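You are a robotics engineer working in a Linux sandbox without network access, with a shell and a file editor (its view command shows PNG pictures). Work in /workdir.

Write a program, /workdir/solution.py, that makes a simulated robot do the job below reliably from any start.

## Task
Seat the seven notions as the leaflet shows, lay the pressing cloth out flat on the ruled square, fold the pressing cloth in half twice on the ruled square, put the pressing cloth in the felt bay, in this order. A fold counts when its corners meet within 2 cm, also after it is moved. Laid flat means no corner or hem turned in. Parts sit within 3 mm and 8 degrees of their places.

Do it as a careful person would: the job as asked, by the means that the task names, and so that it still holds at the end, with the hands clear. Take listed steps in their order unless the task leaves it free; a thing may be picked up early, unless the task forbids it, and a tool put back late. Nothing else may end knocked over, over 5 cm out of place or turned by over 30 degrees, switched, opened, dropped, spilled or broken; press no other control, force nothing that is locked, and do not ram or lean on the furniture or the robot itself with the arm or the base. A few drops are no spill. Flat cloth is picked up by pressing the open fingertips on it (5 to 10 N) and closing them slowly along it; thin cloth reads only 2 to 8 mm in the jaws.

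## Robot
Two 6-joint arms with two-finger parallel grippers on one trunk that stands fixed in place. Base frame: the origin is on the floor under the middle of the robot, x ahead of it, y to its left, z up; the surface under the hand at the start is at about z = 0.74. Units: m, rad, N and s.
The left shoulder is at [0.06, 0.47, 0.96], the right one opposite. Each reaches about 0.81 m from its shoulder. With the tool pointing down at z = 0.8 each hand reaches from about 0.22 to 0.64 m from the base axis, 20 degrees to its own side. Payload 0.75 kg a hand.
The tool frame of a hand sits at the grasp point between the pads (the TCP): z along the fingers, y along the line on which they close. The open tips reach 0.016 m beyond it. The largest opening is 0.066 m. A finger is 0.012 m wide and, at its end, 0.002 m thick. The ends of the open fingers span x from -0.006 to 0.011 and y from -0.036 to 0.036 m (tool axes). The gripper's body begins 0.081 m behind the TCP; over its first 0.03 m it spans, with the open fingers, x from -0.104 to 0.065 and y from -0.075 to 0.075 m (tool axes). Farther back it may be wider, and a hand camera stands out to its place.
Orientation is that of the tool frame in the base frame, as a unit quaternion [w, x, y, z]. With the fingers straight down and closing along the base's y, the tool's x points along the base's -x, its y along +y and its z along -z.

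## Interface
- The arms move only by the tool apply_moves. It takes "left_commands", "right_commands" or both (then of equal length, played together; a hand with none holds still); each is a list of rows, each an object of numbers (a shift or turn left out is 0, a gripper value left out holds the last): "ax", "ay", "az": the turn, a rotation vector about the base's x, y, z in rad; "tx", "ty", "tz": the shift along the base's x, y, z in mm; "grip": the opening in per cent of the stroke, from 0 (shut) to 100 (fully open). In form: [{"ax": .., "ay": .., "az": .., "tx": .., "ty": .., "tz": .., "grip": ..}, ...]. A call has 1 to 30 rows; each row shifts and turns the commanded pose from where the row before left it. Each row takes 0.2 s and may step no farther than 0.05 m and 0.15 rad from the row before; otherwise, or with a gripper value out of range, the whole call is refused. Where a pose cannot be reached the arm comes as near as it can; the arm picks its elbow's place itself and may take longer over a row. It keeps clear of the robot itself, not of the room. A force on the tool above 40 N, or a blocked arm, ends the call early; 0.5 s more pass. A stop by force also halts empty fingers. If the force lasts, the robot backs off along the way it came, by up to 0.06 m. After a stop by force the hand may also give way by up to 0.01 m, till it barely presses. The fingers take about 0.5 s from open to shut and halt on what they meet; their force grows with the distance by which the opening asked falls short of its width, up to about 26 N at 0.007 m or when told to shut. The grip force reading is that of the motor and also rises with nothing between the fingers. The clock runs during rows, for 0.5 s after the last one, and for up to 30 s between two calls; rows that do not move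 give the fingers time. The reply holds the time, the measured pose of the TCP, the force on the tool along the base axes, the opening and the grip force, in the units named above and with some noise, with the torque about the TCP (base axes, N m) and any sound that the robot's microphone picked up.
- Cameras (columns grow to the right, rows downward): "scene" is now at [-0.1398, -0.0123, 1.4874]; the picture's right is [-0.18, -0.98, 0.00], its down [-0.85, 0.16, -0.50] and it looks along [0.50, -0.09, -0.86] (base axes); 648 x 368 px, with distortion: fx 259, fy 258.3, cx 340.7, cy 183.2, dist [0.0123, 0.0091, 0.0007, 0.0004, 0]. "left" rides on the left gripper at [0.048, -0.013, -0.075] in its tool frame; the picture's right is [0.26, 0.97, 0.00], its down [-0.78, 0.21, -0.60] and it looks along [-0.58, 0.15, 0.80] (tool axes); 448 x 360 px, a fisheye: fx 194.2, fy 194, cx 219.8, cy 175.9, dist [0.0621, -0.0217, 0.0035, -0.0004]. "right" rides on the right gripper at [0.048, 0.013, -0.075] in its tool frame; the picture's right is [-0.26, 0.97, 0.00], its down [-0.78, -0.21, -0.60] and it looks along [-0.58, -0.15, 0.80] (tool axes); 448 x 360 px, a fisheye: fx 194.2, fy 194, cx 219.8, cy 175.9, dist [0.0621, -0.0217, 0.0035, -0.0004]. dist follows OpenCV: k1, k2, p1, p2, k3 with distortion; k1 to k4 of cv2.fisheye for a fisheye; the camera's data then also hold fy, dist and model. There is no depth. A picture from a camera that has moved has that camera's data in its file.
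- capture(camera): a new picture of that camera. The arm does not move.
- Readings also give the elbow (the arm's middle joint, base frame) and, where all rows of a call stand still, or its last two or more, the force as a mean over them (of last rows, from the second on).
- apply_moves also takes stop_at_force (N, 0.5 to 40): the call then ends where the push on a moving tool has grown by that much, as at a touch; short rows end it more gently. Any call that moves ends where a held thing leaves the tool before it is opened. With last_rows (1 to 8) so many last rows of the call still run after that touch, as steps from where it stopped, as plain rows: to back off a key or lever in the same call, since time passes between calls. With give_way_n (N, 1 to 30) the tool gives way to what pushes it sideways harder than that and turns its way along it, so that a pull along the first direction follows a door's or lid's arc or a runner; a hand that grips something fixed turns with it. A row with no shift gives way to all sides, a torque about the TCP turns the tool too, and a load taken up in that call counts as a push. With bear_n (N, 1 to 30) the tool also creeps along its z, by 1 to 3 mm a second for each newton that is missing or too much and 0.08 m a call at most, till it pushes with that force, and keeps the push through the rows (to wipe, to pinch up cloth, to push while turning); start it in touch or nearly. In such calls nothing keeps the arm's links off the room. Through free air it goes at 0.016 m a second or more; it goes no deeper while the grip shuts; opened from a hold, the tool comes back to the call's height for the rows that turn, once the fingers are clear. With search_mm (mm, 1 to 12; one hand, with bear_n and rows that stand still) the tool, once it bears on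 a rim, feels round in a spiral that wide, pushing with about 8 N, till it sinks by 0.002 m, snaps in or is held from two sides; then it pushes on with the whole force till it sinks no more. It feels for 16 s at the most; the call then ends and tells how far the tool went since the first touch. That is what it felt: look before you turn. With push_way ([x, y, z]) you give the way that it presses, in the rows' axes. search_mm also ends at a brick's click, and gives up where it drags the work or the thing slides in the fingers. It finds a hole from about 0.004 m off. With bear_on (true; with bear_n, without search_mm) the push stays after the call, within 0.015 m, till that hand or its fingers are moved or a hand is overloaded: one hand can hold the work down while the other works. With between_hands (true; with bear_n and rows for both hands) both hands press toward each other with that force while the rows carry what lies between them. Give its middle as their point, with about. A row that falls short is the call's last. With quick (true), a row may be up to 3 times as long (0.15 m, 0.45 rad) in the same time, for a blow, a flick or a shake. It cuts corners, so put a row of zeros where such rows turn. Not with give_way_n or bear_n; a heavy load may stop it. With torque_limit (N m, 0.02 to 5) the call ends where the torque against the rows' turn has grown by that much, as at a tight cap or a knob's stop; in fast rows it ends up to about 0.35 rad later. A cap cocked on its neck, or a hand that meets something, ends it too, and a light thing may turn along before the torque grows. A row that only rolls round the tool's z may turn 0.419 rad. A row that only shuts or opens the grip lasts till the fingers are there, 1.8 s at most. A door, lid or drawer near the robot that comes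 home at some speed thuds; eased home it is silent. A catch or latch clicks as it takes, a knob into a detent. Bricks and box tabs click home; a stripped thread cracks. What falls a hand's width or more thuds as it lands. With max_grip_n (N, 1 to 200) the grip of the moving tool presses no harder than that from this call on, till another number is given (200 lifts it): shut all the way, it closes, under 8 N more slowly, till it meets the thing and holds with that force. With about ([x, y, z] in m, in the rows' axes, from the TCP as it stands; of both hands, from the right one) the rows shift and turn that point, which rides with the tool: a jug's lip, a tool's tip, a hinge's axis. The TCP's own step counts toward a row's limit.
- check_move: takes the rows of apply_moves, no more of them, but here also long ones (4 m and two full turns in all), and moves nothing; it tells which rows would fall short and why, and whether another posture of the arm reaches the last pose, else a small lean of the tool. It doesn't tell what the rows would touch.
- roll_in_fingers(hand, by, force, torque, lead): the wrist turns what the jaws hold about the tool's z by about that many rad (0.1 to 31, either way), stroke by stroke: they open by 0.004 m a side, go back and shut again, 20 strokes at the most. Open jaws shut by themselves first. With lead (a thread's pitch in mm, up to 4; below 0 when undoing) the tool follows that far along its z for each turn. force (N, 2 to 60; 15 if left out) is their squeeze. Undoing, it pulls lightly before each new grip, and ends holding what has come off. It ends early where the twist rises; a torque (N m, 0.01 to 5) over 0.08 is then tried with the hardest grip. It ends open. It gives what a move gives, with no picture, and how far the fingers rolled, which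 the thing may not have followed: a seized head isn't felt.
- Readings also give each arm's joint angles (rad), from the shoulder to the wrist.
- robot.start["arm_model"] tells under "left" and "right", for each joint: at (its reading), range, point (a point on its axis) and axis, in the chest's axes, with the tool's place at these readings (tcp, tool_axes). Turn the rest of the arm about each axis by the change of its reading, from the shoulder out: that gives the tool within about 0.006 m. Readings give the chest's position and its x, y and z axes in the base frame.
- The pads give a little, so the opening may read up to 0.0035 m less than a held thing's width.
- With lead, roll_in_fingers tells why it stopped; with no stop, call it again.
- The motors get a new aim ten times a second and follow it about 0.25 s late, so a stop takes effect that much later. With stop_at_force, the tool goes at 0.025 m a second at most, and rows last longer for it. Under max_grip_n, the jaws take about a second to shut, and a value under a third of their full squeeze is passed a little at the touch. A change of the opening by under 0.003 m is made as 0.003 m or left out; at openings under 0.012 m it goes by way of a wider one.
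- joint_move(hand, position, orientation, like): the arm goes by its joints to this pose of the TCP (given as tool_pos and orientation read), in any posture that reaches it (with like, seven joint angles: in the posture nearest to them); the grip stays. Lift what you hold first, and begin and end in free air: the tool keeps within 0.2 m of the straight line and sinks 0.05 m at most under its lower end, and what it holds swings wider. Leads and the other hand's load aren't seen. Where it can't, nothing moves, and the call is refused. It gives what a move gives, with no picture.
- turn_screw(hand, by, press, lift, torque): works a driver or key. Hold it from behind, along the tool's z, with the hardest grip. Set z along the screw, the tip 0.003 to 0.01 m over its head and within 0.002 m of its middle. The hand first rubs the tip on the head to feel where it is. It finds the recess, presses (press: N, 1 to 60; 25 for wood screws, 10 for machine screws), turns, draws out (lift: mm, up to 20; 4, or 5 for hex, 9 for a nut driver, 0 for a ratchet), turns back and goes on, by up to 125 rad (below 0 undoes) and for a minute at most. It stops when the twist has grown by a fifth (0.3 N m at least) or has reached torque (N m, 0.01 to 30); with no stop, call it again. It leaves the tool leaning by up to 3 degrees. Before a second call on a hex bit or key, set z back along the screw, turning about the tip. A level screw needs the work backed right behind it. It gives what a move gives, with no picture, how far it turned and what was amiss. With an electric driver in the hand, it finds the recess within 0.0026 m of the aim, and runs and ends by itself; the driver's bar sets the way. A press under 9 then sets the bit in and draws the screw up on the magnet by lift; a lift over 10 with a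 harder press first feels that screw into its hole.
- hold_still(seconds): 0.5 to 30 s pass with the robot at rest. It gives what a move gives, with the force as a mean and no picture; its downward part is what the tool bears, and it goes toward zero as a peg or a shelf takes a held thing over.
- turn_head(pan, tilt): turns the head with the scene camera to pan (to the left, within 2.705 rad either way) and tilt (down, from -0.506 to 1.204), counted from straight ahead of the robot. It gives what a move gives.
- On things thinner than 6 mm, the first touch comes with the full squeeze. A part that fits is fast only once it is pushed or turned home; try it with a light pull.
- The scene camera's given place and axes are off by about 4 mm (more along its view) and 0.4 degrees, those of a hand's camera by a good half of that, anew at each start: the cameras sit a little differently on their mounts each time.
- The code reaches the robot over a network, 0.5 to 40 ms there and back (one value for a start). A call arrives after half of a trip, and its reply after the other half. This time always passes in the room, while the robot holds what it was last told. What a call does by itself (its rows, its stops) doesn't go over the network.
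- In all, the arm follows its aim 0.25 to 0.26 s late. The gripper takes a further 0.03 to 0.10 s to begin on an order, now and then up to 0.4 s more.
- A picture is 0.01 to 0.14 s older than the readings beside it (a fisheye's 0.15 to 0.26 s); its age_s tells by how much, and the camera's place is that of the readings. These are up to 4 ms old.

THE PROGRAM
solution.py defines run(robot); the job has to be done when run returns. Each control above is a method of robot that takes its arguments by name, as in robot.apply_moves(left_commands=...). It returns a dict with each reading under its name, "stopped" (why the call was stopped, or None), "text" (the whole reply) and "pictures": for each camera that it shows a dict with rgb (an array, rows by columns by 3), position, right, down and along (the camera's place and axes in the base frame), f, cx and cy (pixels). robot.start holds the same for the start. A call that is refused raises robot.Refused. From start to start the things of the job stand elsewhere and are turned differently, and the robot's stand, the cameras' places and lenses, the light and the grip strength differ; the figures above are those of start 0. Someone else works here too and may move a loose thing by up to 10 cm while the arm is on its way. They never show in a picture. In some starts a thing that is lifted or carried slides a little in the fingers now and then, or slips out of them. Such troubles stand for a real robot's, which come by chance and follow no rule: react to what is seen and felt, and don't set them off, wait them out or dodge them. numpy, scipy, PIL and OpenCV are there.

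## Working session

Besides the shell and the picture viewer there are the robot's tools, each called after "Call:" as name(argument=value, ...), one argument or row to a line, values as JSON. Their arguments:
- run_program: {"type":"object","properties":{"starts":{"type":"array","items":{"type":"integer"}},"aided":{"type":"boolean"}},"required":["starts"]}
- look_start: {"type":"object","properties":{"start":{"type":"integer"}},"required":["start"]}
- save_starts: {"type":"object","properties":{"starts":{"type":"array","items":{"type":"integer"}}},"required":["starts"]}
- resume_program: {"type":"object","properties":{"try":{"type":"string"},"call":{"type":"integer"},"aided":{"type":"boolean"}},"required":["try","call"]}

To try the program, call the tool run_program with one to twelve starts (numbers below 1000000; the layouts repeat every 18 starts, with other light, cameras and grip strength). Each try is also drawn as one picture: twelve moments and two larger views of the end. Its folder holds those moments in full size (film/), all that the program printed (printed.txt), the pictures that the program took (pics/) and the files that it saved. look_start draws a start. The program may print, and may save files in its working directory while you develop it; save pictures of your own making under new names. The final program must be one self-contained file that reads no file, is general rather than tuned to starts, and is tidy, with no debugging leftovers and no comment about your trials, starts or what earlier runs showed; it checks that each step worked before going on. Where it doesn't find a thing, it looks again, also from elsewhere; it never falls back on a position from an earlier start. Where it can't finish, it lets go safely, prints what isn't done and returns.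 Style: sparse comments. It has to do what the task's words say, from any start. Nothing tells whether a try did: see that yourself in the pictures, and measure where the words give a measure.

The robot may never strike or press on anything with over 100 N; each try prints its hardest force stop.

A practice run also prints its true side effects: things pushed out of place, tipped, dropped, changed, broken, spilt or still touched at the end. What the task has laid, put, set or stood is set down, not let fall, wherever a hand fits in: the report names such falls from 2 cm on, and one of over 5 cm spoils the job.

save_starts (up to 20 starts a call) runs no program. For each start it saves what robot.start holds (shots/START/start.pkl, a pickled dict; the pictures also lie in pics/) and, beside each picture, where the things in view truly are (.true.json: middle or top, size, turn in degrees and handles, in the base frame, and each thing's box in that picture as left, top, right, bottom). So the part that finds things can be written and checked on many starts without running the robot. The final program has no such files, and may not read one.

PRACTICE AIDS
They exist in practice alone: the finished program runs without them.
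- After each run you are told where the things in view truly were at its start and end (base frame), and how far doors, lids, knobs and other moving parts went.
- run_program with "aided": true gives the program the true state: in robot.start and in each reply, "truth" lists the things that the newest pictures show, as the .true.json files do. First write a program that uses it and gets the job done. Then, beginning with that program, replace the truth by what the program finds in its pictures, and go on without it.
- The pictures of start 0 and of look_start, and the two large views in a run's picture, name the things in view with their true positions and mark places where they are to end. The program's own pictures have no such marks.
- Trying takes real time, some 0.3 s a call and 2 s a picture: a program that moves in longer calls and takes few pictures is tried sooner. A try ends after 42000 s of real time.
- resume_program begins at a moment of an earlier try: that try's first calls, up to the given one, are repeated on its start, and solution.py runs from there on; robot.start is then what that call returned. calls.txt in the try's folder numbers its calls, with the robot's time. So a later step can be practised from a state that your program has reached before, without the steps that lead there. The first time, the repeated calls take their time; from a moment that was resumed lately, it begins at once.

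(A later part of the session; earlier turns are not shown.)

```bash
cd /workdir; python3 - <<'E'
from sub import sub
sub('H','''        rig.move({arm: arm.pose.shifted(UP * 0.05 - 0.03 * self.inward[arm])}, 0.02)
''','''        rig.move({arm: arm.pose.shifted(-0.07 * arm.pose.R[:, 2])}, 0.02)
''')
sub('H','''        for thickness in (0.001, 0.002, 0.003):
            pinch_edge(rig, rig.left, corner + 0.035 * way, self.ahead, 0.8, 0.036, thickness)
''','''        for thickness in (0.0006, 0.0015, 0.0025):
            pinch_edge(rig, rig.left, corner + 0.011 * way, self.ahead, 0.8, 0.03, thickness)
''')
sub('H','self.slip_under(arm, tip + 0.018 * self.ahead, [0.012])','self.slip_under(arm, corner + 0.042 * self.ahead, [0.015])')
E
python3 - <<'E'
from dev import *
print([tuple((1e3*np.array(truth(s)['ruled square']['top'][:2])).round().astype(int).tolist()) for s in range(18)])
for s in (1003,1006): print(s,int(cv2.imread(f'runs/227_start{s}/pics/000_scene.png')[::7,::7].astype(int).sum()))
print(hand_points(OPENING).min(0),hand_points(OPENING).max(0))
for l in (0.7,0.8,0.9): 
    P=touching(np.array([0.3,0,TABLE]),-np.pi/2,l); print(l,P(hand_points(OPENING))[-147:,2].min()-TABLE, P([0.006,0,TIP]),P([-0.004,0,TIP]))
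E
grep -n "def make_room" -A22 src/*.py | cut -d- -f3-; sed -n 385,427p src/f_notions.py
```

```text
[(400, -80), (400, -130), (450, -130), (400, -180), (450, -130), (400, -80), (400, -80), (400, -80), (400, -180), (400, -130), (400, -130), (500, -80), (400, -180), (400, -130), (400, -180), (400, -180), (400, -130), (400, -80)]
1003 1885866
1006 1811737
[-0.107 -0.075 -0.23 ] [0.062 0.075 0.016]
0.7 0.08876278891200429 [0.3    0.0038 0.74  ] [ 0.3    -0.0038  0.7464]
0.8 0.08163858128293233 [0.3    0.0035 0.74  ] [ 0.3    -0.0035  0.7472]
0.9 0.0736986679358087 [0.3    0.0031 0.74  ] [ 0.3    -0.0031  0.7478]
src/f_notions.py:421:def make_room(rig, notions):
    """Notes where the two trays stand, and moves the cloth's place aside if one is on the ruled square."""
    left = pink_tray_edge(survey(rig).view, rig.mat)
    right = rig.mat.local(rig.tray(lattice([-0.18, 0.18], [0.125], [0])))[:, 1].max()
    rig.fixtures = tray_solids(rig.tray, notions) + [Solid(rig.mat, [-0.22, left, 0], [0.05, left + 0.26, 0.013])]
    rig.free, middle = (right + 0.01, left - 0.008), (left + right) / 2
    rig.cloth_y = np.clip(np.clip(0, min(right + 0.18, middle), max(left - 0.175, middle)), -0.02, 0.035)
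            return False
    return False


def seat_notions(rig):
    notions = the_notions()
    find_tray(rig, notions)
    for notion in notions:
        near, relayed = None, False
        for _ in range(10):
            views = find_notions(rig, notions, near) if notion.pose is None else []
            if notion.pose is None:
                wheel = wheel_pose(notion, views, floor_plan(rig)) if notion.cue is yellow else None
                if wheel is None:
                    break
                tip_over(rig, notion, wheel, notions)
                near = rig.mat.p
                continue
            arm, notion.tab = arm_for(rig, notion.pose.p), None
            if relayed or (arm is rig.right and notion.cue is not yellow and plan_seating(rig, notion, obstacles(rig, notions, notion))):
                arm, relayed = rig.right, False
                if seat_notion(rig, notion, notions):
                    break
            else:
                relayed = hand_over(rig, arm, notion, notions)
            if not relayed and notion.hold is not None and holds(arm, notion):
                relayed = stand_at_relay(rig, arm, notion, obstacles(rig, notions, notion))
            if not relayed:
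                near, notion.pose = arm.pose.p, None
            if arm is rig.right and not relayed:
                find_tray(rig, notions)
        if not notion.seated:
            raise Failed(f"the {notion.name} could not be seated")
    return notions


def make_room(rig, notions):
    """Notes where the two trays stand, and moves the cloth's place aside if one is on the ruled square."""
    left = pink_tray_edge(survey(rig).view, rig.mat)
    right = rig.mat.local(rig.tray(lattice([-0.18, 0.18], [0.125], [0])))[:, 1].max()
    rig.fixtures = tray_solids(rig.tray, notions) + [Solid(rig.mat, [-0.22, left, 0], [0.05, left + 0.26, 0.013])]
    rig.free, middle = (right + 0.01, left - 0.008), (left + right) / 2
    rig.cloth_y = np.clip(np.clip(0, min(right + 0.18, middle), max(left - 0.175, middle)), -0.02, 0.035)
```

```bash
cd /workdir; cat >> tr.py <<'E'
def capped(r,*a):
    if SPY.n>Q.get('cap',9999) and not (r.area<0.3*CLOTH**2 and SPY.n<Q['cap']+70): raise Failed('dev cap')
wrap_fn('survey',capped)
def open_out(*a,_o=open_out):
    if Q.get('once'): raise Failed('dev once')
    return _o(*a)
_body=body
def body(robot):
    if int(robot.start['pictures']['scene']['rgb'][::7,::7].astype(int).sum()) in Q.get('tape',()):
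        Q['cloth']=0; Q['cap']=9999
        wrap_fn('the_notions',lambda r:setattr(r[4],Q['attr'],Q['val']))
        def seated(r,rig,n,*a):
            TR.append(f'{SPY.n} {n.name} {r}')
            if r and n.cue is yellow: raise Failed('dev tape seated')
        wrap_fn('seat_notion',seated)
        wrap_fn('tip_over',lambda r,*a:TR.append(f'{SPY.n} tip_over'))
    _body(robot)
E
sed -n 88,132p src/f_notion_sight.py
```

```text
        return fit


def thread_colour(views, foot):
    """The colour of the thread on a reel at this place, from the view that shows most of its side."""
    best = (0.42, None)
    for view in views:
        way = view.pose.p - foot
        slant = length(way[:2]) / way[2]
        if best[0] < slant < 1.3 and length(way) < 0.4:
            uv = view.project(foot + 0.0148 * heading(bearing(way) + np.linspace(-0.6, 0.6, 5)) + UP * (0.021 - 0.002 / slant))
            r, g, b = np.median(sample(view.rgb, uv), 0)
            if sample(view.clear, uv).min() > 0.5 and g < 90:
                best = (slant, "red" if r > 2.2 * g else "blue" if b > 1.12 * g + 1 else "black")
    return best[1]


def tab_bearing(view, pose):
    """Which way the tape measure's white tab points; None if it doesn't stand out."""
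    angles = np.radians(np.arange(0, 360, 2.0))
    white = glint(*np.moveaxis(view.rgb, -1, 0)).astype(np.float32)
    near, far = (np.mean([sample(white, view.project(pose(r * heading(angles) + UP * 0.016))) for r in radii], 0)
                 for radii in ((0.0232, 0.024, 0.0248), (0.028, 0.03)))
    tab, beside, beyond = (ndimage.uniform_filter1d(ring, size, mode="wrap") for ring, size in ((near, 9), (near, 27), (far, 9)))
    rating = ndimage.gaussian_filter1d(np.minimum(1.5 * (tab - beside), tab - beyond + 0.3), 1.5, mode="wrap")
    return bearing(pose.R @ heading(angles[np.argmax(rating)])) if rating.max() > 0.3 else None


def the_notions():
    """In the leaflet's order."""
    reel = [Turned((3.5, 38.7), dark=True), Turned((16.2, 36.9), (16.2, 39.5), (15.2, 40)),
            Turned((14.8, 4), (14.8, 37), dark=True), Turned((15.2, 0), (16.2, 0.5), (16.2, 3))]
    thimble = [Turned((5.9, 23)), Turned((10.2, 0), (10.2, 2.5), (8.4, 19))]
    tape = [Turned((7.2, 22)), Turned((21.9, 0), (22.5, 3), (22.5, 18.5), (20, 22))]
    cushion = [Turned((17.5, 15), (19.1, 22), (17.5, 30), (12, 35), (5, 38)), Turned((18, 0), (18, 14), dark=True)]
    pen = [Turned((8, 45), (8, 47), (7.4, 54), (3.1, 64)), Turned((7.5, 0), (7.5, 44))]
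    return [Notion(colour + " reel", reel, darkness, 2.0, (40, (0, 2.5), (6, 12)), seat, 28, (13, 30), colour)
            for seat, colour in enumerate(("blue", "red", "black"))] + [
        Notion("thimble", thimble, glint, 0.0, (22, (0, 4), (7.5, 10)), 3, 14, (10, 14)),
        Notion("tape measure", tape, yellow, 0.5, (20, (17, 22), (25, 32)), 4, 8, (7, 12)),
        Pincushion("pincushion", cushion, teal, 0.5, (27, (0, 16), (22, 28)), 5, 8, (13, 22)),
        Notion("chalk pen", pen, rose, 0.0, (51, (2, 7), (11, 15)), 6, 22, (30, 41))]


def sightings(notion, views, plan, count=5):
```

```bash
cd /workdir; grep -n "class Notion" -A16 src/f_notion_sight.py
```

```text
21:class Notion:
22-    """A round thing made of parts from the top down; its cue marks one ring of radii against another at some height."""
23-
24-    def __init__(self, name, parts, cue, strict, rings, seat, entry, grip, thread=None):
25-        self.name, self.parts, self.cue, self.strict, self.thread = name, parts, cue, strict, thread
26-        self.level, self.rings = rings[0] / 1e3, np.array(rings[1:]) / 1e3
27-        self.seat, self.entry = np.r_[TRAY_MARKS[seat][0], 0], entry / 1e3
28-        self.tips, self.waist = np.array(grip) / 1e3
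29-        self.ringed = TRAY_MARKS[seat][1].radius > parts[-1].radius and not thread
30-        self.radius, self.height = max(part.radius for part in parts), max(part.height for part in parts)
31-        self.points = np.concatenate([part.points[::4] for part in parts])
32-        self.pose = self.hold = self.tab = None
33-        self.seated, self.missed_at = False, []
34-
35-    def solid(self):
36-        return Solid(self.pose, [-self.radius] * 2 + [0], [self.radius] * 2 + [self.height], self.radius)
37-
```

```bash
cd /workdir; sed -i "s/setattr(r\[4\],Q\['attr'\],Q\['val'\])/r[4].__dict__.update(tips=0.012,waist=0.016)/" tr.py; cat e70.py tr.py > e78.py; ./p.sh e78.py '' 'Q=dict(cloth=1,rounds=3,cap=290,once=1,tape=(1885866,1811737))'; python3 -c "import ast;ast.parse(open('solution.py').read())"
```

```text
(no output)
```

Call:
run_program(
  starts=[1003,1006,181,184,185,187,162,168,169,170,156,177],
  aided=true,
)

```text
start 1003: the program ran to its end; ended at 519 s after 362 calls; force stops 0; side effects: none; picture: runs/230_start1003/film.png
truly, at the start (base frame, m): blue cotton reel middle [0.455, 0.136, 0.76], turned -50.0 degrees; red cotton reel middle [0.359, 0.211, 0.764], turned 135.0 degrees; black cotton reel middle [0.364, 0.159, 0.764], turned -175.0 degrees; tailors thimble middle [0.312, 0.133, 0.755], turned -170.0 degrees; round tape measure middle [0.29, 0.281, 0.755], turned -139.0 degrees; little pincushion middle [0.244, 0.199, 0.763], turned 153.0 degrees; chalk pen middle [0.231, 0.13, 0.776], turned -21.0 degrees; pressing cloth middle [0.52, 0.291, 0.756], its own corners [[0.473, 0.396, 0.741], [0.46, 0.25, 0.74], [0.578, 0.237, 0.741], [0.589, 0.386, 0.741]], 30% lying open; ruled square top [0.4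, -0.13, 0.74], turned -90.0 degrees; felt bay top [0.475, -0.465, 0.748], turned -90.0 degrees; pink notions tray middle [0.309, 0.204, 0.746], turned -87.0 degrees; leaflet middle [0.713, -0.093, 0.873], turned -88.0 degrees; patched orange t-shirt middle [0.756, 0.271, 0.778], its own corners (two of the hem, then the upper outer ends) [[0.786, 0.248, 0.745], [0.728, 0.259, 0.745], [0.661, 0.238, 0.745], [0.806, 0.314, 0.745]], the middle of its top edge [0.721, 0.275, 0.804], 17% lying open; mending basket middle [0.745, 0.265, 0.767], turned -90.0 degrees
truly, at the end (base frame, m): blue cotton reel middle [0.319, -0.375, 0.768], turned -114.0 degrees; red cotton reel middle [0.319, -0.436, 0.768], turned 18.0 degrees; black cotton reel middle [0.319, -0.496, 0.768], turned 76.0 degrees; tailors thimble middle [0.32, -0.557, 0.759], turned 97.0 degrees; round tape measure middle [0.26, -0.386, 0.759], turned -90.0 degrees; little pincushion middle [0.244, 0.199, 0.763], turned 153.0 degrees; chalk pen middle [0.231, 0.13, 0.776], turned -21.0 degrees; pressing cloth middle [0.52, 0.291, 0.756], its own corners [[0.473, 0.396, 0.741], [0.46, 0.25, 0.74], [0.578, 0.237, 0.741], [0.589, 0.386, 0.741]], 30% lying open; ruled square top [0.4, -0.13, 0.74], turned -90.0 degrees; felt bay top [0.473, -0.465, 0.748], turned -90.0 degrees; wooden fitting tray middle [0.408, -0.466, 0.758], turned -90.0 degrees; pink notions tray middle [0.309, 0.204, 0.746], turned -87.0 degrees; folded blue t-shirt middle [0.705, -0.52, 0.771], turned -89.0 degrees

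113 blue reel True | 175 red reel True | 232 black reel True | 294 thimble True | 361 tape measure True

start 1006: the program ran to its end; ended at 557 s after 400 calls; force stops 0; side effects: none; picture: runs/230_start1006/film.png
truly, at the start (base frame, m): blue cotton reel middle [0.319, 0.243, 0.764], turned -175.0 degrees; red cotton reel middle [0.39, 0.304, 0.764], turned -32.0 degrees; black cotton reel middle [0.325, 0.3, 0.764], turned -154.0 degrees; tailors thimble middle [0.264, 0.108, 0.755], turned -133.0 degrees; round tape measure middle [0.259, 0.304, 0.755], turned 174.0 degrees; little pincushion middle [0.331, 0.128, 0.763], turned 88.0 degrees; chalk pen middle [0.237, 0.204, 0.776], turned -127.0 degrees; pressing cloth middle [0.52, 0.291, 0.756], its own corners [[0.473, 0.396, 0.741], [0.46, 0.25, 0.74], [0.578, 0.237, 0.741], [0.589, 0.386, 0.741]], 30% lying open; ruled square top [0.4, -0.13, 0.74], turned -90.0 degrees; felt bay top [0.475, -0.465, 0.748], turned -90.0 degrees; pink notions tray middle [0.321, 0.198, 0.746], turned -87.0 degrees; leaflet middle [0.738, -0.116, 0.873], turned -82.0 degrees; wooden fitting tray middle [0.41, -0.465, 0.758], turned -90.0 degrees
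truly, at the end (base frame, m): blue cotton reel middle [0.318, -0.376, 0.768], turned 129.0 degrees; red cotton reel middle [0.319, -0.437, 0.768], turned -155.0 degrees; black cotton reel middle [0.319, -0.496, 0.768], turned 151.0 degrees; tailors thimble middle [0.319, -0.557, 0.759], turned 132.0 degrees; round tape measure middle [0.259, -0.387, 0.759], turned -86.0 degrees; little pincushion middle [0.331, 0.128, 0.763], turned 88.0 degrees; chalk pen middle [0.237, 0.204, 0.776], turned -127.0 degrees; pressing cloth middle [0.52, 0.291, 0.756], its own corners [[0.473, 0.396, 0.741], [0.46, 0.25, 0.74], [0.578, 0.237, 0.741], [0.589, 0.386, 0.741]], 30% lying open; ruled square top [0.4, -0.13, 0.74], turned -90.0 degrees; felt bay top [0.472, -0.466, 0.748], turned -90.0 degrees; wooden fitting tray middle [0.407, -0.466, 0.758], turned -90.0 degrees; pink notions tray middle [0.321, 0.198, 0.746], turned -87.0 degrees; folded blue t-shirt middle [0.705, -0.52, 0.771], turned -89.0 degrees

108 blue reel True | 180 red reel True | 248 black reel True | 317 thimble True | 399 tape measure True

start 181: the program ran to its end; ended at 539 s after 324 calls; force stops 0; side effects: none; picture: runs/230_start181/film.png
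truly, at the start (base frame, m): blue cotton reel middle [0.292, 0.122, 0.764], turned 109.0 degrees; red cotton reel middle [0.392, 0.318, 0.764], turned -97.0 degrees; black cotton reel middle [0.354, 0.274, 0.764], turned 96.0 degrees; tailors thimble middle [0.338, 0.137, 0.755], turned -102.0 degrees; round tape measure middle [0.301, 0.314, 0.755], turned -97.0 degrees; little pincushion middle [0.29, 0.23, 0.763], turned -97.0 degrees; chalk pen middle [0.244, 0.203, 0.776], turned -31.0 degrees; pressing cloth middle [0.52, 0.291, 0.756], its own corners [[0.473, 0.396, 0.741], [0.46, 0.25, 0.74], [0.578, 0.237, 0.741], [0.589, 0.386, 0.741]], 30% lying open; ruled square top [0.4, -0.13, 0.74], turned -90.0 degrees; felt bay top [0.475, -0.465, 0.748], turned -90.0 degrees; pink notions tray middle [0.33, 0.23, 0.746], turned -97.0 degrees; patched orange t-shirt middle [0.756, 0.271, 0.778], its own corners (two of the hem, then the upper outer ends) [[0.786, 0.248, 0.745], [0.728, 0.259, 0.745], [0.661, 0.238, 0.745], [0.806, 0.314, 0.745]], the middle of its top edge [0.721, 0.275, 0.804], 17% lying open; mending basket middle [0.745, 0.265, 0.767], turned -90.0 degrees; leaflet middle [0.694, -0.098, 0.873], turned -96.0 degrees
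truly, at the end (base frame, m): blue cotton reel middle [0.29, 0.15, 0.759], turned -179.0 degrees; red cotton reel middle [0.395, 0.337, 0.764], turned -98.0 degrees; black cotton reel middle [0.357, 0.293, 0.764], turned 95.0 degrees; tailors thimble middle [0.338, 0.157, 0.755], turned -103.0 degrees; round tape measure middle [0.304, 0.334, 0.755], turned -98.0 degrees; little pincushion middle [0.293, 0.249, 0.763], turned -98.0 degrees; chalk pen middle [0.277, 0.28, 0.752], turned 149.0 degrees; pressing cloth middle [0.408, -0.087, 0.743], its own corners [[0.547, -0.162, 0.757], [0.554, -0.16, 0.741], [0.292, -0.154, 0.75], [0.292, -0.159, 0.752]], 48% lying open; ruled square top [0.4, -0.13, 0.74], turned -90.0 degrees; felt bay top [0.475, -0.465, 0.748], turned -90.0 degrees; wooden fitting tray middle [0.41, -0.465, 0.758], turned -90.0 degrees; pink notions tray middle [0.332, 0.25, 0.746], turned -98.0 degrees
156 turn [2, 17] | 254 f2 NO [3, 16]
tip None | arch -4,-1,-4 | tip None | arch -1,-1,-4 | tip 31,0 | arch -1,-2,-3 | shut -2,1,-3 t-15,-18 w2.3 | pull 0,1,-3 t-17,-12 w2.6 | tip None | arch 2,2,2 | tip None | arch 1,0,1 | tip 40,3 | arch -2,1,-4 | shut -7,18,-12 t15,-20 w1.6
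FAILED dev cap

start 184: the program ran to its end; ended at 531 s after 299 calls; force stops 0; side effects: none; picture: runs/230_start184/film.png
truly, at the start (base frame, m): blue cotton reel middle [0.434, 0.161, 0.764], turned 82.0 degrees; red cotton reel middle [0.382, 0.104, 0.764], turned 111.0 degrees; black cotton reel middle [0.446, 0.226, 0.764], turned 150.0 degrees; tailors thimble middle [0.295, 0.111, 0.755], turned 57.0 degrees; round tape measure middle [0.352, 0.318, 0.755], turned 94.0 degrees; little pincushion middle [0.322, 0.226, 0.763], turned 37.0 degrees; chalk pen middle [0.349, 0.177, 0.776], turned -177.0 degrees; pressing cloth middle [0.57, 0.291, 0.756], its own corners [[0.523, 0.396, 0.741], [0.51, 0.25, 0.74], [0.628, 0.237, 0.741], [0.639, 0.386, 0.741]], 30% lying open; ruled square top [0.45, -0.13, 0.74], turned -90.0 degrees; felt bay top [0.525, -0.465, 0.748], turned -90.0 degrees; pink notions tray middle [0.375, 0.215, 0.746], turned -90.0 degrees
truly, at the end (base frame, m): blue cotton reel middle [0.434, 0.161, 0.764], turned 82.0 degrees; red cotton reel middle [0.382, 0.104, 0.764], turned 111.0 degrees; black cotton reel middle [0.446, 0.226, 0.764], turned 150.0 degrees; tailors thimble middle [0.295, 0.111, 0.755], turned 56.0 degrees; round tape measure middle [0.352, 0.318, 0.755], turned 94.0 degrees; little pincushion middle [0.322, 0.226, 0.763], turned 37.0 degrees; chalk pen middle [0.349, 0.177, 0.776], turned -177.0 degrees; pressing cloth middle [0.434, -0.098, 0.743], its own corners [[0.587, -0.162, 0.746], [0.59, -0.15, 0.741], [0.32, -0.184, 0.741], [0.315, -0.186, 0.745]], 50% lying open; ruled square top [0.45, -0.13, 0.74], turned -90.0 degrees; felt bay top [0.525, -0.465, 0.748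], turned -90.0 degrees; wooden fitting tray middle [0.46, -0.465, 0.758], turned -90.0 degrees; pink notions tray middle [0.375, 0.215, 0.746], turned -90.0 degrees
163 turn [3, 15] | 220 f2 NO [13, 14] | 232 turn [12, 14]
tip None | arch -1,1,-5 | tip 32,-3 | arch -3,0,-1 | shut 3,2,-14 t-20,-26 w0.0 | tip None | arch 4,1,-8 | tip None | arch 4,-2,-2 | tip 19,-5 | arch 2,-4,-5 | shut 3,0,-4 t-24,-25 w0.0
FAILED dev cap

start 185: the program ran to its end; ended at 579 s after 327 calls; force stops 0; side effects: none; picture: runs/230_start185/film.png
truly, at the start (base frame, m): blue cotton reel middle [0.321, 0.177, 0.764], turned 115.0 degrees; red cotton reel middle [0.451, 0.204, 0.76], turned -140.0 degrees; black cotton reel middle [0.345, 0.337, 0.764], turned -41.0 degrees; tailors thimble middle [0.394, 0.25, 0.755], turned -153.0 degrees; round tape measure middle [0.272, 0.31, 0.755], turned -87.0 degrees; little pincushion middle [0.252, 0.217, 0.763], turned -31.0 degrees; chalk pen middle [0.322, 0.26, 0.776], turned -27.0 degrees; pressing cloth middle [0.519, 0.341, 0.756], its own corners [[0.473, 0.446, 0.741], [0.46, 0.3, 0.74], [0.577, 0.287, 0.741], [0.589, 0.436, 0.741]], 30% lying open; ruled square top [0.4, -0.08, 0.74], turned -90.0 degrees; felt bay top [0.475, -0.415, 0.748], turned -90.0 degrees; pink notions tray middle [0.316, 0.232, 0.746], turned -87.0 degrees
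truly, at the end (base frame, m): blue cotton reel middle [0.321, 0.177, 0.764], turned 115.0 degrees; red cotton reel middle [0.441, 0.19, 0.76], turned -168.0 degrees; black cotton reel middle [0.345, 0.337, 0.764], turned -41.0 degrees; tailors thimble middle [0.394, 0.25, 0.755], turned -153.0 degrees; round tape measure middle [0.272, 0.31, 0.755], turned -87.0 degrees; little pincushion middle [0.252, 0.217, 0.763], turned -31.0 degrees; chalk pen middle [0.322, 0.26, 0.776], turned -27.0 degrees; pressing cloth middle [0.415, -0.042, 0.743], its own corners [[0.565, -0.116, 0.742], [0.559, -0.11, 0.741], [0.307, -0.123, 0.743], [0.306, -0.106, 0.747]], 49% lying open; ruled square top [0.4, -0.08, 0.74], turned -90.0 degrees; felt bay top [0.475, -0.415, 0.748], turned -90.0 degrees; wooden fitting tray middle [0.41, -0.415, 0.758], turned -90.0 degrees; pink notions tray middle [0.316, 0.232, 0.746], turned -87.0 degrees
159 turn [8, 26] | 221 f2 NO [7, 12] | 274 f2 NO [8, 15]
tip None | arch -9,-7,-2 | tip None | arch -11,-7,-2 | tip 21,1 | arch -8,-4,2 | shut 0,-26,-26 t-20,-7 w1.2 | tip None | arch -8,-17,-23 | tip 48,15 | arch -12,-19,-12 | shut -5,-13,4 t-9,-3 w1.7 | tip None | arch -2,-15,-7 | tip 39,4 | arch -2,-19,-6 | shut 0,-17,-6 t10,-9 w0.0
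FAILED dev cap

start 187: the program ran to its end; ended at 550 s after 324 calls; force stops 0; side effects: none; picture: runs/230_start187/film.png
truly, at the start (base frame, m): blue cotton reel middle [0.395, 0.175, 0.764], turned -127.0 degrees; red cotton reel middle [0.454, 0.154, 0.76], turned 123.0 degrees; black cotton reel middle [0.283, 0.157, 0.764], turned -37.0 degrees; tailors thimble middle [0.269, 0.211, 0.755], turned -139.0 degrees; round tape measure middle [0.269, 0.373, 0.755], turned -46.0 degrees; little pincushion middle [0.379, 0.358, 0.763], turned 43.0 degrees; chalk pen middle [0.339, 0.217, 0.776], turned 12.0 degrees; pressing cloth middle [0.52, 0.341, 0.756], its own corners [[0.473, 0.446, 0.741], [0.46, 0.3, 0.74], [0.578, 0.287, 0.741], [0.589, 0.436, 0.741]], 30% lying open; ruled square top [0.4, -0.08, 0.74], turned -90.0 degrees; felt bay top [0.475, -0.415, 0.748], turned -90.0 degrees; pink notions tray middle [0.325, 0.265, 0.746], turned -90.0 degrees; wooden fitting tray middle [0.41, -0.415, 0.758], turned -90.0 degrees; leaflet middle [0.746, -0.087, 0.873], turned -104.0 degrees
truly, at the end (base frame, m): blue cotton reel middle [0.395, 0.175, 0.764], turned -127.0 degrees; red cotton reel middle [0.442, 0.144, 0.76], turned 98.0 degrees; black cotton reel middle [0.283, 0.157, 0.764], turned -37.0 degrees; tailors thimble middle [0.269, 0.211, 0.755], turned -139.0 degrees; round tape measure middle [0.269, 0.373, 0.755], turned -46.0 degrees; little pincushion middle [0.379, 0.358, 0.763], turned 43.0 degrees; chalk pen middle [0.339, 0.217, 0.776], turned 12.0 degrees; pressing cloth middle [0.423, -0.039, 0.743], its own corners [[0.565, -0.116, 0.752], [0.57, -0.105, 0.741], [0.307, -0.117, 0.742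], [0.29, -0.112, 0.741]], 50% lying open; ruled square top [0.4, -0.08, 0.74], turned -90.0 degrees; felt bay top [0.475, -0.415, 0.748], turned -90.0 degrees; wooden fitting tray middle [0.41, -0.415, 0.758], turned -90.0 degrees; pink notions tray middle [0.325, 0.265, 0.746], turned -90.0 degrees; folded blue t-shirt middle [0.705, -0.47, 0.771], turned -89.0 degrees
186 turn [3, 16] | 256 f2 NO [7, 15]
tip None | arch -10,0,-9 | tip None | arch 1,-2,0 | tip 30,4 | arch 2,-4,1 | shut 1,1,-11 t-13,-27 w0.0 | tip None | arch -4,3,-5 | tip None | arch 0,-2,-2 | tip 21,9 | arch -1,-3,-2 | shut 11,-14,-2 t-35,-15 w0.0
FAILED dev cap

start 162: the program ran to its end; ended at 550 s after 300 calls; force stops 0; side effects: none; picture: runs/230_start162/film.png
truly, at the start (base frame, m): blue cotton reel middle [0.363, 0.155, 0.764], turned 179.0 degrees; red cotton reel middle [0.37, 0.352, 0.764], turned -89.0 degrees; black cotton reel middle [0.392, 0.268, 0.764], turned 78.0 degrees; tailors thimble middle [0.297, 0.219, 0.755], turned 163.0 degrees; round tape measure middle [0.281, 0.357, 0.755], turned 74.0 degrees; little pincushion middle [0.293, 0.271, 0.763], turned -150.0 degrees; chalk pen middle [0.311, 0.174, 0.776], turned 47.0 degrees; pressing cloth middle [0.52, 0.341, 0.756], its own corners [[0.473, 0.446, 0.741], [0.46, 0.3, 0.74], [0.578, 0.287, 0.741], [0.589, 0.436, 0.741]], 30% lying open; ruled square top [0.4, -0.08, 0.74], turned -90.0 degrees; felt bay top [0.475, -0.415, 0.748], turned -90.0 degrees; pink notions tray middle [0.323, 0.255, 0.746], turned -89.0 degrees; patched orange t-shirt middle [0.756, 0.321, 0.778], its own corners (two of the hem, then the upper outer ends) [[0.786, 0.298, 0.745], [0.728, 0.309,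 0.745], [0.661, 0.288, 0.745], [0.806, 0.364, 0.745]], the middle of its top edge [0.721, 0.325, 0.804], 17% lying open; mending basket middle [0.745, 0.315, 0.767], turned -90.0 degrees
truly, at the end (base frame, m): blue cotton reel middle [0.363, 0.155, 0.764], turned 179.0 degrees; red cotton reel middle [0.37, 0.352, 0.764], turned -89.0 degrees; black cotton reel middle [0.392, 0.268, 0.764], turned 78.0 degrees; tailors thimble middle [0.297, 0.219, 0.755], turned 163.0 degrees; round tape measure middle [0.281, 0.357, 0.755], turned 74.0 degrees; little pincushion middle [0.293, 0.271, 0.763], turned -150.0 degrees; chalk pen middle [0.311, 0.174, 0.776], turned 47.0 degrees; pressing cloth middle [0.481, -0.423, 0.751], its own corners [[0.559, -0.35, 0.749], [0.553, -0.354, 0.749], [0.558, -0.362, 0.753], [0.555, -0.353, 0.753]], 27% lying open; ruled square top [0.4, -0.08, 0.74], turned -90.0 degrees; felt bay top [0.475, -0.415, 0.748], turned -90.0 degrees; wooden fitting tray middle [0.41, -0.415, 0.758], turned -90.0 degrees; pink notions tray middle [0.323, 0.255, 0.746], turned -89.0 degrees
154 turn [3, 5] | 298 stowed [12]
tip None | arch 1,-1,0 | tip None | arch 1,-3,0 | tip 39,4 | arch 2,-6,2 | shut 13,1,-1 t-9,-23 w1.8 | pull 12,0,-2 t-8,-19 w1.8 | F2 1:-2,6,0 3:1,3,3 2:-11,0,9 G14 | Q 1:-6,-2,0 3:-3,1,2 2:-3,-7,4 G9 | BAY 1:-6,-4,0 3:-4,-3,4 2:-1,-12,4 G13 | meet True [12  0] [2 3] m0.12

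start 168: the program ran to its end; ended at 628 s after 342 calls; force stops 0; side effects: none; picture: runs/230_start168/film.png
truly, at the start (base frame, m): blue cotton reel middle [0.438, 0.187, 0.76], turned -99.0 degrees; red cotton reel middle [0.347, 0.37, 0.764], turned 47.0 degrees; black cotton reel middle [0.375, 0.297, 0.764], turned -90.0 degrees; tailors thimble middle [0.299, 0.167, 0.755], turned -105.0 degrees; round tape measure middle [0.279, 0.324, 0.755], turned -69.0 degrees; little pincushion middle [0.313, 0.25, 0.763], turned -54.0 degrees; chalk pen middle [0.242, 0.157, 0.776], turned -7.0 degrees; pressing cloth middle [0.52, 0.341, 0.756], its own corners [[0.473, 0.446, 0.741], [0.46, 0.3, 0.74], [0.578, 0.287, 0.741], [0.589, 0.436, 0.741]], 30% lying open; ruled square top [0.4, -0.08, 0.74], turned -90.0 degrees; felt bay top [0.475, -0.415, 0.748], turned -90.0 degrees; pink notions tray middle [0.325, 0.265, 0.746], turned -90.0 degrees; patched orange t-shirt middle [0.756, 0.321, 0.778], its own corners (two of the hem, then the upper outer ends) [[0.786, 0.298, 0.745], [0.728, 0.309, 0.745], [0.661, 0.288, 0.745], [0.806, 0.364, 0.745]], the middle of its top edge [0.721, 0.325, 0.804], 17% lying open; mending basket middle [0.745, 0.315, 0.767], turned -90.0 degrees
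truly, at the end (base frame, m): blue cotton reel middle [0.436, 0.183, 0.76], turned -107.0 degrees; red cotton reel middle [0.347, 0.37, 0.764], turned 47.0 degrees; black cotton reel middle [0.375, 0.297, 0.764], turned -90.0 degrees; tailors thimble middle [0.299, 0.167, 0.755], turned -105.0 degrees; round tape measure middle [0.279, 0.324, 0.755], turned -69.0 degrees; little pincushion middle [0.313, 0.25, 0.763], turned -54.0 degrees; chalk pen middle [0.242, 0.157, 0.776], turned -7.0 degrees; pressing cloth middle [0.478, -0.421, 0.752], its own corners [[0.551, -0.354, 0.75], [0.549, -0.367, 0.749], [0.553, -0.346, 0.752], [0.555, -0.346, 0.751]], 28% lying open; ruled square top [0.4, -0.08, 0.74], turned -90.0 degrees; felt bay top [0.475, -0.415, 0.748], turned -90.0 degrees; wooden fitting tray middle [0.41, -0.415, 0.758], turned -90.0 degrees; folded blue t-shirt middle [0.705, -0.47, 0.771], turned -89.0 degrees; folded blue t-shirt middle [0.715, -0.466, 0.75], turned -91.0 degrees; leaflet middle [0.717, -0.079, 0.873], turned -84.0 degrees; pink notions tray middle [0.325, 0.265, 0.746], turned -90.0 degrees
154 turn [7, 10] | 194 f2 NO [1, 9] | 341 stowed [21]
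tip 39,3 | arch 0,-7,-1 | shut 1,5,-11 t-11,-15 w1.6 | tip None | arch -1,-1,-6 | tip 31,9 | arch 1,-5,-2 | shut 3,-4,-1 t-29,-26 w2.0 | pull 2,-1,-1 t-31,-16 w2.0 | F2 1:-8,3,-4 3:3,-2,2 2:3,-3,3 G14 | Q 1:-3,-9,-3 3:2,4,1 2:-2,4,2 G14 | BAY 1:-2,-13,-1 3:4,8,1 2:2,8,2 G22 | meet False [1 0] [13  4] m0.11
FAILED dev once

start 169: the program ran to its end; ended at 524 s after 290 calls; force stops 0; side effects: none; picture: runs/230_start169/film.png
truly, at the start (base frame, m): blue cotton reel middle [0.395, 0.175, 0.764], turned -127.0 degrees; red cotton reel middle [0.454, 0.154, 0.76], turned 123.0 degrees; black cotton reel middle [0.283, 0.157, 0.764], turned -37.0 degrees; tailors thimble middle [0.269, 0.211, 0.755], turned -139.0 degrees; round tape measure middle [0.269, 0.373, 0.755], turned -46.0 degrees; little pincushion middle [0.379, 0.358, 0.763], turned 43.0 degrees; chalk pen middle [0.339, 0.217, 0.776], turned 12.0 degrees; pressing cloth middle [0.52, 0.341, 0.756], its own corners [[0.473, 0.446, 0.741], [0.46, 0.3, 0.74], [0.578, 0.287, 0.741], [0.589, 0.436, 0.741]], 30% lying open; ruled square top [0.4, -0.08, 0.74], turned -90.0 degrees; felt bay top [0.475, -0.415, 0.748], turned -90.0 degrees; pink notions tray middle [0.325, 0.265, 0.746], turned -90.0 degrees; patched orange t-shirt middle [0.756, 0.321, 0.778], its own corners (two of the hem, then the upper outer ends) [[0.786, 0.298, 0.745], [0.728, 0.309, 0.745], [0.661, 0.288, 0.745], [0.806, 0.364, 0.745]], the middle of its top edge [0.721, 0.325, 0.804], 17% lying open; mending basket middle [0.745, 0.315, 0.767], turned -90.0 degrees; leaflet middle [0.746, -0.087, 0.873], turned -104.0 degrees
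truly, at the end (base frame, m): blue cotton reel middle [0.395, 0.175, 0.764], turned -127.0 degrees; red cotton reel middle [0.44, 0.139, 0.76], turned 94.0 degrees; black cotton reel middle [0.275, 0.159, 0.764], turned -39.0 degrees; tailors thimble middle [0.269, 0.211, 0.755], turned -139.0 degrees; round tape measure middle [0.269, 0.373, 0.755], turned -47.0 degrees; little pincushion middle [0.379, 0.358, 0.763], turned 42.0 degrees; chalk pen middle [0.339, 0.217, 0.776], turned 12.0 degrees; pressing cloth middle [0.464, -0.414, 0.752], its own corners [[0.521, -0.325, 0.753], [0.515, -0.329, 0.752], [0.539, -0.354, 0.75], [0.524, -0.333, 0.756]], 28% lying open; ruled square top [0.4, -0.08, 0.74], turned -90.0 degrees; felt bay top [0.475, -0.415, 0.748], turned -90.0 degrees; wooden fitting tray middle [0.41, -0.415, 0.758], turned -90.0 degrees; folded blue t-shirt middle [0.705, -0.47, 0.771], turned -89.0 degrees; folded blue t-shirt middle [0.715, -0.466, 0.75], turned -91.0 degrees; leaflet middle [0.746, -0.087, 0.873], turned -104.0 degrees; pink notions tray middle [0.325, 0.265, 0.746], turned -90.0 degrees
158 turn [5, 6] | 289 stowed [34]
tip None | arch -2,-2,-1 | tip 21,1 | arch -4,-1,-4 | shut -5,4,-3 t6,-20 w2.0 | pull -5,3,-4 t6,-17 w2.0 | F2 1:-4,7,0 3:-5,0,6 2:-4,5,6 G9 | Q 1:-6,-4,0 3:1,-4,6 2:-6,-3,5 G9 | BAY 1:-6,-4,-1 3:3,-8,3 2:18,-29,-3 G35 | meet False [27 -4] [1 5] m0.12
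FAILED dev once

start 170: the program ran to its end; ended at 575 s after 335 calls; force stops 0; side effects: none; picture: runs/230_start170/film.png
truly, at the start (base frame, m): blue cotton reel middle [0.347, 0.258, 0.764], turned 149.0 degrees; red cotton reel middle [0.293, 0.188, 0.764], turned -59.0 degrees; black cotton reel middle [0.379, 0.058, 0.764], turned 39.0 degrees; tailors thimble middle [0.23, 0.088, 0.755], turned 109.0 degrees; round tape measure middle [0.383, 0.192, 0.755], turned -9.0 degrees; little pincushion middle [0.337, 0.126, 0.763], turned 24.0 degrees; chalk pen middle [0.23, 0.18, 0.776], turned 42.0 degrees; pressing cloth middle [0.519, 0.241, 0.756], its own corners [[0.473, 0.346, 0.741], [0.46, 0.2, 0.74], [0.578, 0.187, 0.741], [0.589, 0.336, 0.741]], 30% lying open; ruled square top [0.4, -0.18, 0.74], turned -90.0 degrees; felt bay top [0.475, -0.515, 0.748], turned -90.0 degrees; pink notions tray middle [0.312, 0.165, 0.746], turned -94.0 degrees
truly, at the end (base frame, m): blue cotton reel middle [0.347, 0.258, 0.764], turned 149.0 degrees; red cotton reel middle [0.293, 0.188, 0.764], turned -59.0 degrees; black cotton reel middle [0.379, 0.058, 0.764], turned 39.0 degrees; tailors thimble middle [0.23, 0.088, 0.755], turned 109.0 degrees; round tape measure middle [0.383, 0.192, 0.755], turned -9.0 degrees; little pincushion middle [0.337, 0.126, 0.763], turned 24.0 degrees; chalk pen middle [0.23, 0.18, 0.776], turned 42.0 degrees; pressing cloth middle [0.416, -0.122, 0.743], its own corners [[0.559, -0.216, 0.75], [0.556, -0.21, 0.741], [0.286, -0.176, 0.743], [0.284, -0.174, 0.744]], 48% lying open; ruled square top [0.4, -0.18, 0.74], turned -90.0 degrees; felt bay top [0.475, -0.515, 0.748], turned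 -90.0 degrees; wooden fitting tray middle [0.41, -0.515, 0.758], turned -90.0 degrees; pink notions tray middle [0.312, 0.165, 0.746], turned -94.0 degrees; folded blue t-shirt middle [0.705, -0.569, 0.771], turned -89.0 degrees
152 turn [5, 11] | 164 turn [6, 10] | 204 f2 NO [8, 10] | 262 f2 NO [2, 10] | 274 turn [3, 11]
tip 43,1 | arch -3,1,-3 | shut -2,-2,-30 t-15,-18 w1.5 | tip None | arch -4,2,-5 | tip None | arch -6,-1,-1 | tip None | arch 0,-2,-1 | tip None | arch 0,-1,-1 | tip None | arch 1,-4,0 | tip None | arch 1,-4,0
FAILED dev cap

start 156: the program ran to its end; ended at 558 s after 337 calls; force stops 0; side effects: none; picture: runs/230_start156/film.png
truly, at the start (base frame, m): blue cotton reel middle [0.375, 0.069, 0.764], turned -90.0 degrees; red cotton reel middle [0.365, 0.268, 0.764], turned -70.0 degrees; black cotton reel middle [0.375, 0.197, 0.764], turned -90.0 degrees; tailors thimble middle [0.325, 0.063, 0.755], turned -112.0 degrees; round tape measure middle [0.258, 0.258, 0.755], turned -13.0 degrees; little pincushion middle [0.294, 0.141, 0.763], turned 36.0 degrees; chalk pen middle [0.43, 0.063, 0.772], turned 117.0 degrees; pressing cloth middle [0.52, 0.241, 0.756], its own corners [[0.473, 0.346, 0.741], [0.46, 0.2, 0.74], [0.578, 0.187, 0.741], [0.589, 0.336, 0.741]], 30% lying open; ruled square top [0.4, -0.18, 0.74], turned -90.0 degrees; felt bay top [0.475, -0.515, 0.748], turned -90.0 degrees; pink notions tray middle [0.325, 0.165, 0.746], turned -90.0 degrees; leaflet middle [0.705, -0.216, 0.873], turned -88.0 degrees; wooden fitting tray middle [0.41, -0.515, 0.758], turned -90.0 degrees; patched orange t-shirt middle [0.756, 0.221, 0.778], its own corners (two of the hem, then the upper outer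 ends) [[0.786, 0.198, 0.745], [0.728, 0.209, 0.745], [0.661, 0.188, 0.745], [0.806, 0.264, 0.745]], the middle of its top edge [0.721, 0.225, 0.804], 17% lying open; mending basket middle [0.745, 0.215, 0.767], turned -90.0 degrees
truly, at the end (base frame, m): blue cotton reel middle [0.375, 0.069, 0.764], turned -90.0 degrees; red cotton reel middle [0.365, 0.268, 0.764], turned -70.0 degrees; black cotton reel middle [0.375, 0.197, 0.764], turned -90.0 degrees; tailors thimble middle [0.325, 0.063, 0.755], turned -112.0 degrees; round tape measure middle [0.258, 0.258, 0.755], turned -14.0 degrees; little pincushion middle [0.294, 0.141, 0.763], turned 36.0 degrees; chalk pen middle [0.428, 0.061, 0.772], turned 115.0 degrees; pressing cloth middle [0.415, -0.141, 0.743], its own corners [[0.562, -0.225, 0.741], [0.557, -0.217, 0.741], [0.316, -0.208, 0.741], [0.319, -0.189, 0.742]], 46% lying open; ruled square top [0.4, -0.18, 0.74], turned -90.0 degrees; felt bay top [0.475, -0.515, 0.748], turned -90.0 degrees; wooden fitting tray middle [0.41, -0.515, 0.758], turned -90.0 degrees; pink notions tray middle [0.325, 0.165, 0.746], turned -90.0 degrees
163 turn [8, 10] | 175 turn [9, 9] | 234 f2 NO [1, 9] | 274 f2 NO [8, 9]
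tip None | arch -4,-1,-3 | tip None | arch -7,5,-9 | tip None | arch -1,2,0 | tip 44,14 | arch 4,1,-1 | shut 0,-9,-1 t3,-18 w0.0 | tip None | arch 1,-9,-1 | tip None | arch 1,-12,-1 | tip None | arch -1,-19,-4
FAILED dev cap

start 177: the program ran to its end; ended at 534 s after 301 calls; force stops 0; side effects: none; picture: runs/230_start177/film.png
truly, at the start (base frame, m): blue cotton reel middle [0.278, 0.15, 0.764], turned 31.0 degrees; red cotton reel middle [0.398, 0.274, 0.764], turned 117.0 degrees; black cotton reel middle [0.455, 0.068, 0.76], turned 137.0 degrees; tailors thimble middle [0.401, 0.071, 0.755], turned 141.0 degrees; round tape measure middle [0.256, 0.274, 0.755], turned 7.0 degrees; little pincushion middle [0.371, 0.196, 0.763], turned 99.0 degrees; chalk pen middle [0.309, 0.085, 0.776], turned -94.0 degrees; pressing cloth middle [0.519, 0.241, 0.756], its own corners [[0.473, 0.346, 0.741], [0.46, 0.2, 0.74], [0.578, 0.187, 0.741], [0.589, 0.336, 0.741]], 30% lying open; ruled square top [0.4, -0.18, 0.74], turned -90.0 degrees; felt bay top [0.475, -0.515, 0.748], turned -90.0 degrees; pink notions tray middle [0.325, 0.165, 0.746], turned -90.0 degrees
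truly, at the end (base frame, m): blue cotton reel middle [0.278, 0.15, 0.764], turned 31.0 degrees; red cotton reel middle [0.398, 0.274, 0.764], turned 117.0 degrees; black cotton reel middle [0.441, 0.045, 0.76], turned 89.0 degrees; tailors thimble middle [0.401, 0.071, 0.755], turned 141.0 degrees; round tape measure middle [0.256, 0.274, 0.755], turned 7.0 degrees; little pincushion middle [0.371, 0.196, 0.763], turned 99.0 degrees; chalk pen middle [0.309, 0.085, 0.776], turned -94.0 degrees; pressing cloth middle [0.412, -0.144, 0.742], its own corners [[0.57, -0.213, 0.741], [0.561, -0.213, 0.741], [0.28, -0.219, 0.742], [0.283, -0.217, 0.743]], 49% lying open; ruled square top [0.4, -0.18, 0.74], turned -90.0 degrees; felt bay top [0.475, -0.515, 0.748], turned -90.0 degrees; wooden fitting tray middle [0.41, -0.515, 0.758], turned -90.0 degrees; pink notions tray middle [0.325, 0.165, 0.746], turned -90.0 degrees
149 turn [7, 8] | 161 turn [7, 9] | 220 f2 NO [4, 7] | 232 turn [3, 7] | 289 f2 NO [3, 6]
tip None | arch -7,1,-2 | tip None | arch -4,1,0 | tip None | arch -4,1,0 | tip 3,1 | arch -3,0,-1 | tip 21,37 | arch -9,-5,-1 | shut -3,-2,-1 t-50,24 w0.0
FAILED dev cap
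```

```bash
cd /workdir; cat > v230.py <<'E'
from dev import *
ims=[]
for s in sys.argv[2].split(','):
    V=[v for v in views(f'{sys.argv[1]}_start{s}') if v.tag in ('tipnear right','tunnel','shut')]
    k=[i for i,v in enumerate(V) if v.tag=='tunnel'][0]
    for v in [V[0],V[k-1],V[k],V[k+1]]:
        ims.append(label(zoom(v,np.array(v.spot)+([0.022,0.005,0.005] if v.tag[0:2]=='ti' else [0,0,0]),0.05,270)[0],f'{s} {v.call} {v.tag[:6]}'))
show('a',montage(ims,4,1.0))
E
python3 v230.py 230 184,187,168,170,169
```

```text
(no output)
```

View /workdir/view/a.png

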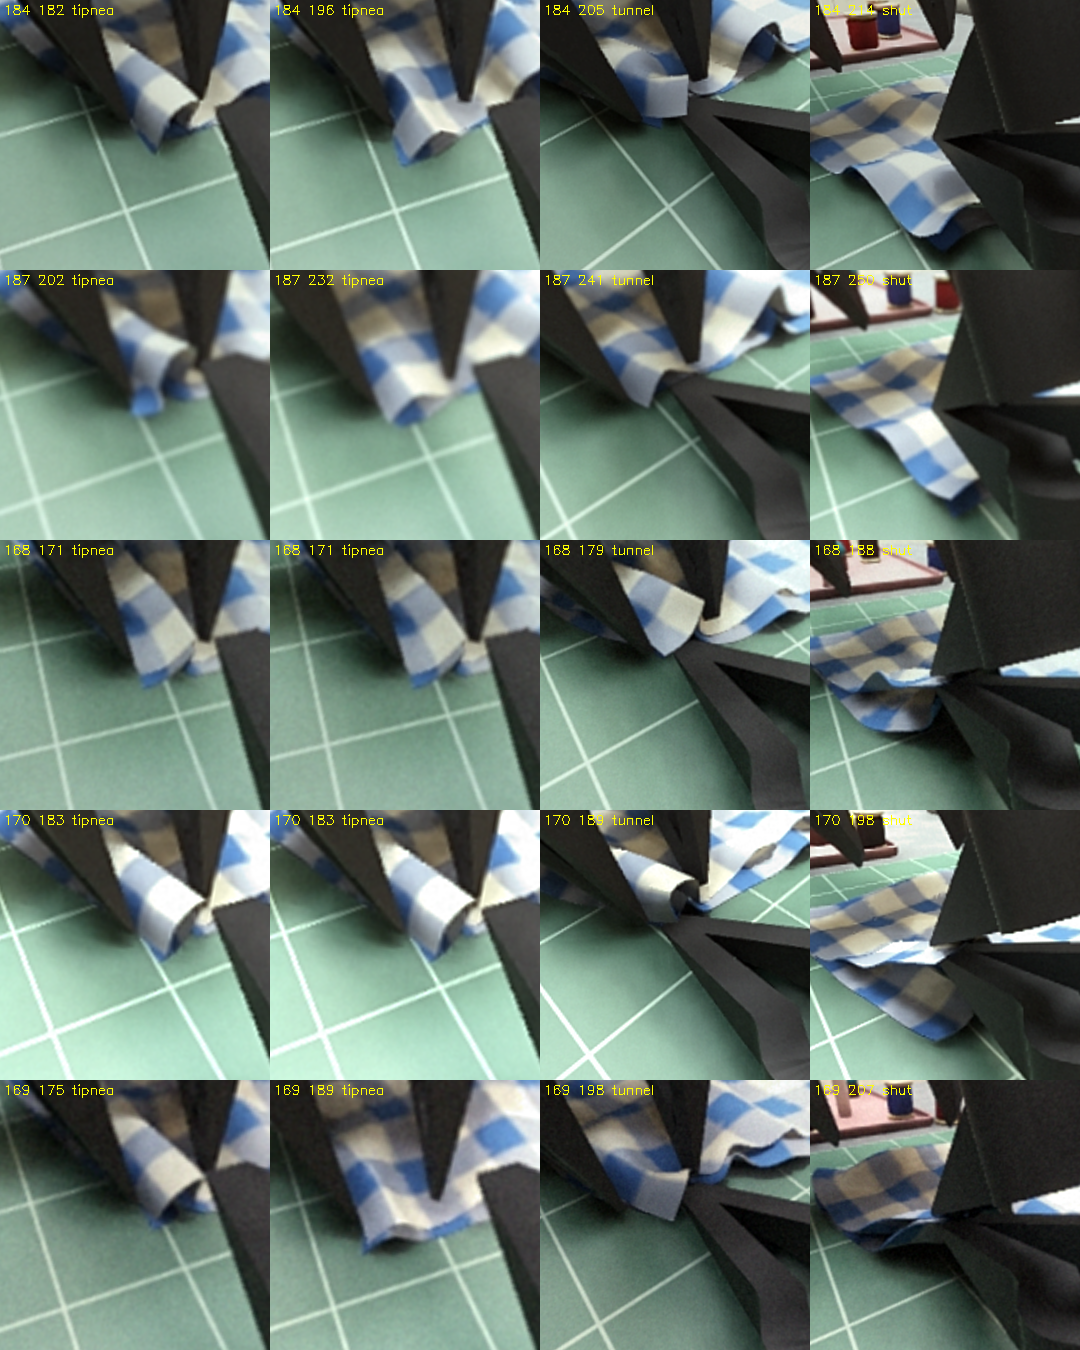

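```bash
cd /workdir; cat > vbay.py <<'E'
from dev import *
ims=[]
for r in sys.argv[1].split(','):
    V=views(r.replace('/','_start'))
    for i,v in enumerate(V):
        if v.tag=='z bay':
            t=[w for w in V[:i] if w.tag=='z top'][-1]
            s=[w for w in V[:i] if not w.fisheye][-1]
            ims+= [label(zoom(t,np.array(t.spot),0.06,250)[0],f'{r} {t.call} top'),label(zoom(v,np.array(v.spot)-[0.02,0.02,0],0.075,250)[0],f'{r} {v.call} bay'),
                   label(zoom(s,np.array(v.spot)-[0.07,0.07,0],0.11,250)[0],'scene')]
show('a',montage(ims,6,1.0))
E
python3 vbay.py 230/169,230/168,224/183,224/188,224/189,224/180,229/176,224/184
```

```text
Traceback (most recent call last):
  File "/workdir/vbay.py", line 11, in <module>
    show('a',montage(ims,6,1.0))
             ~~~~~~~^^^^^^^^^^^
  File "/workdir/mont.py", line 3, in montage
    h=max(i.shape[0] for i in ims); w=max(i.shape[1] for i in ims)
ValueError: max() iterable argument is empty
```

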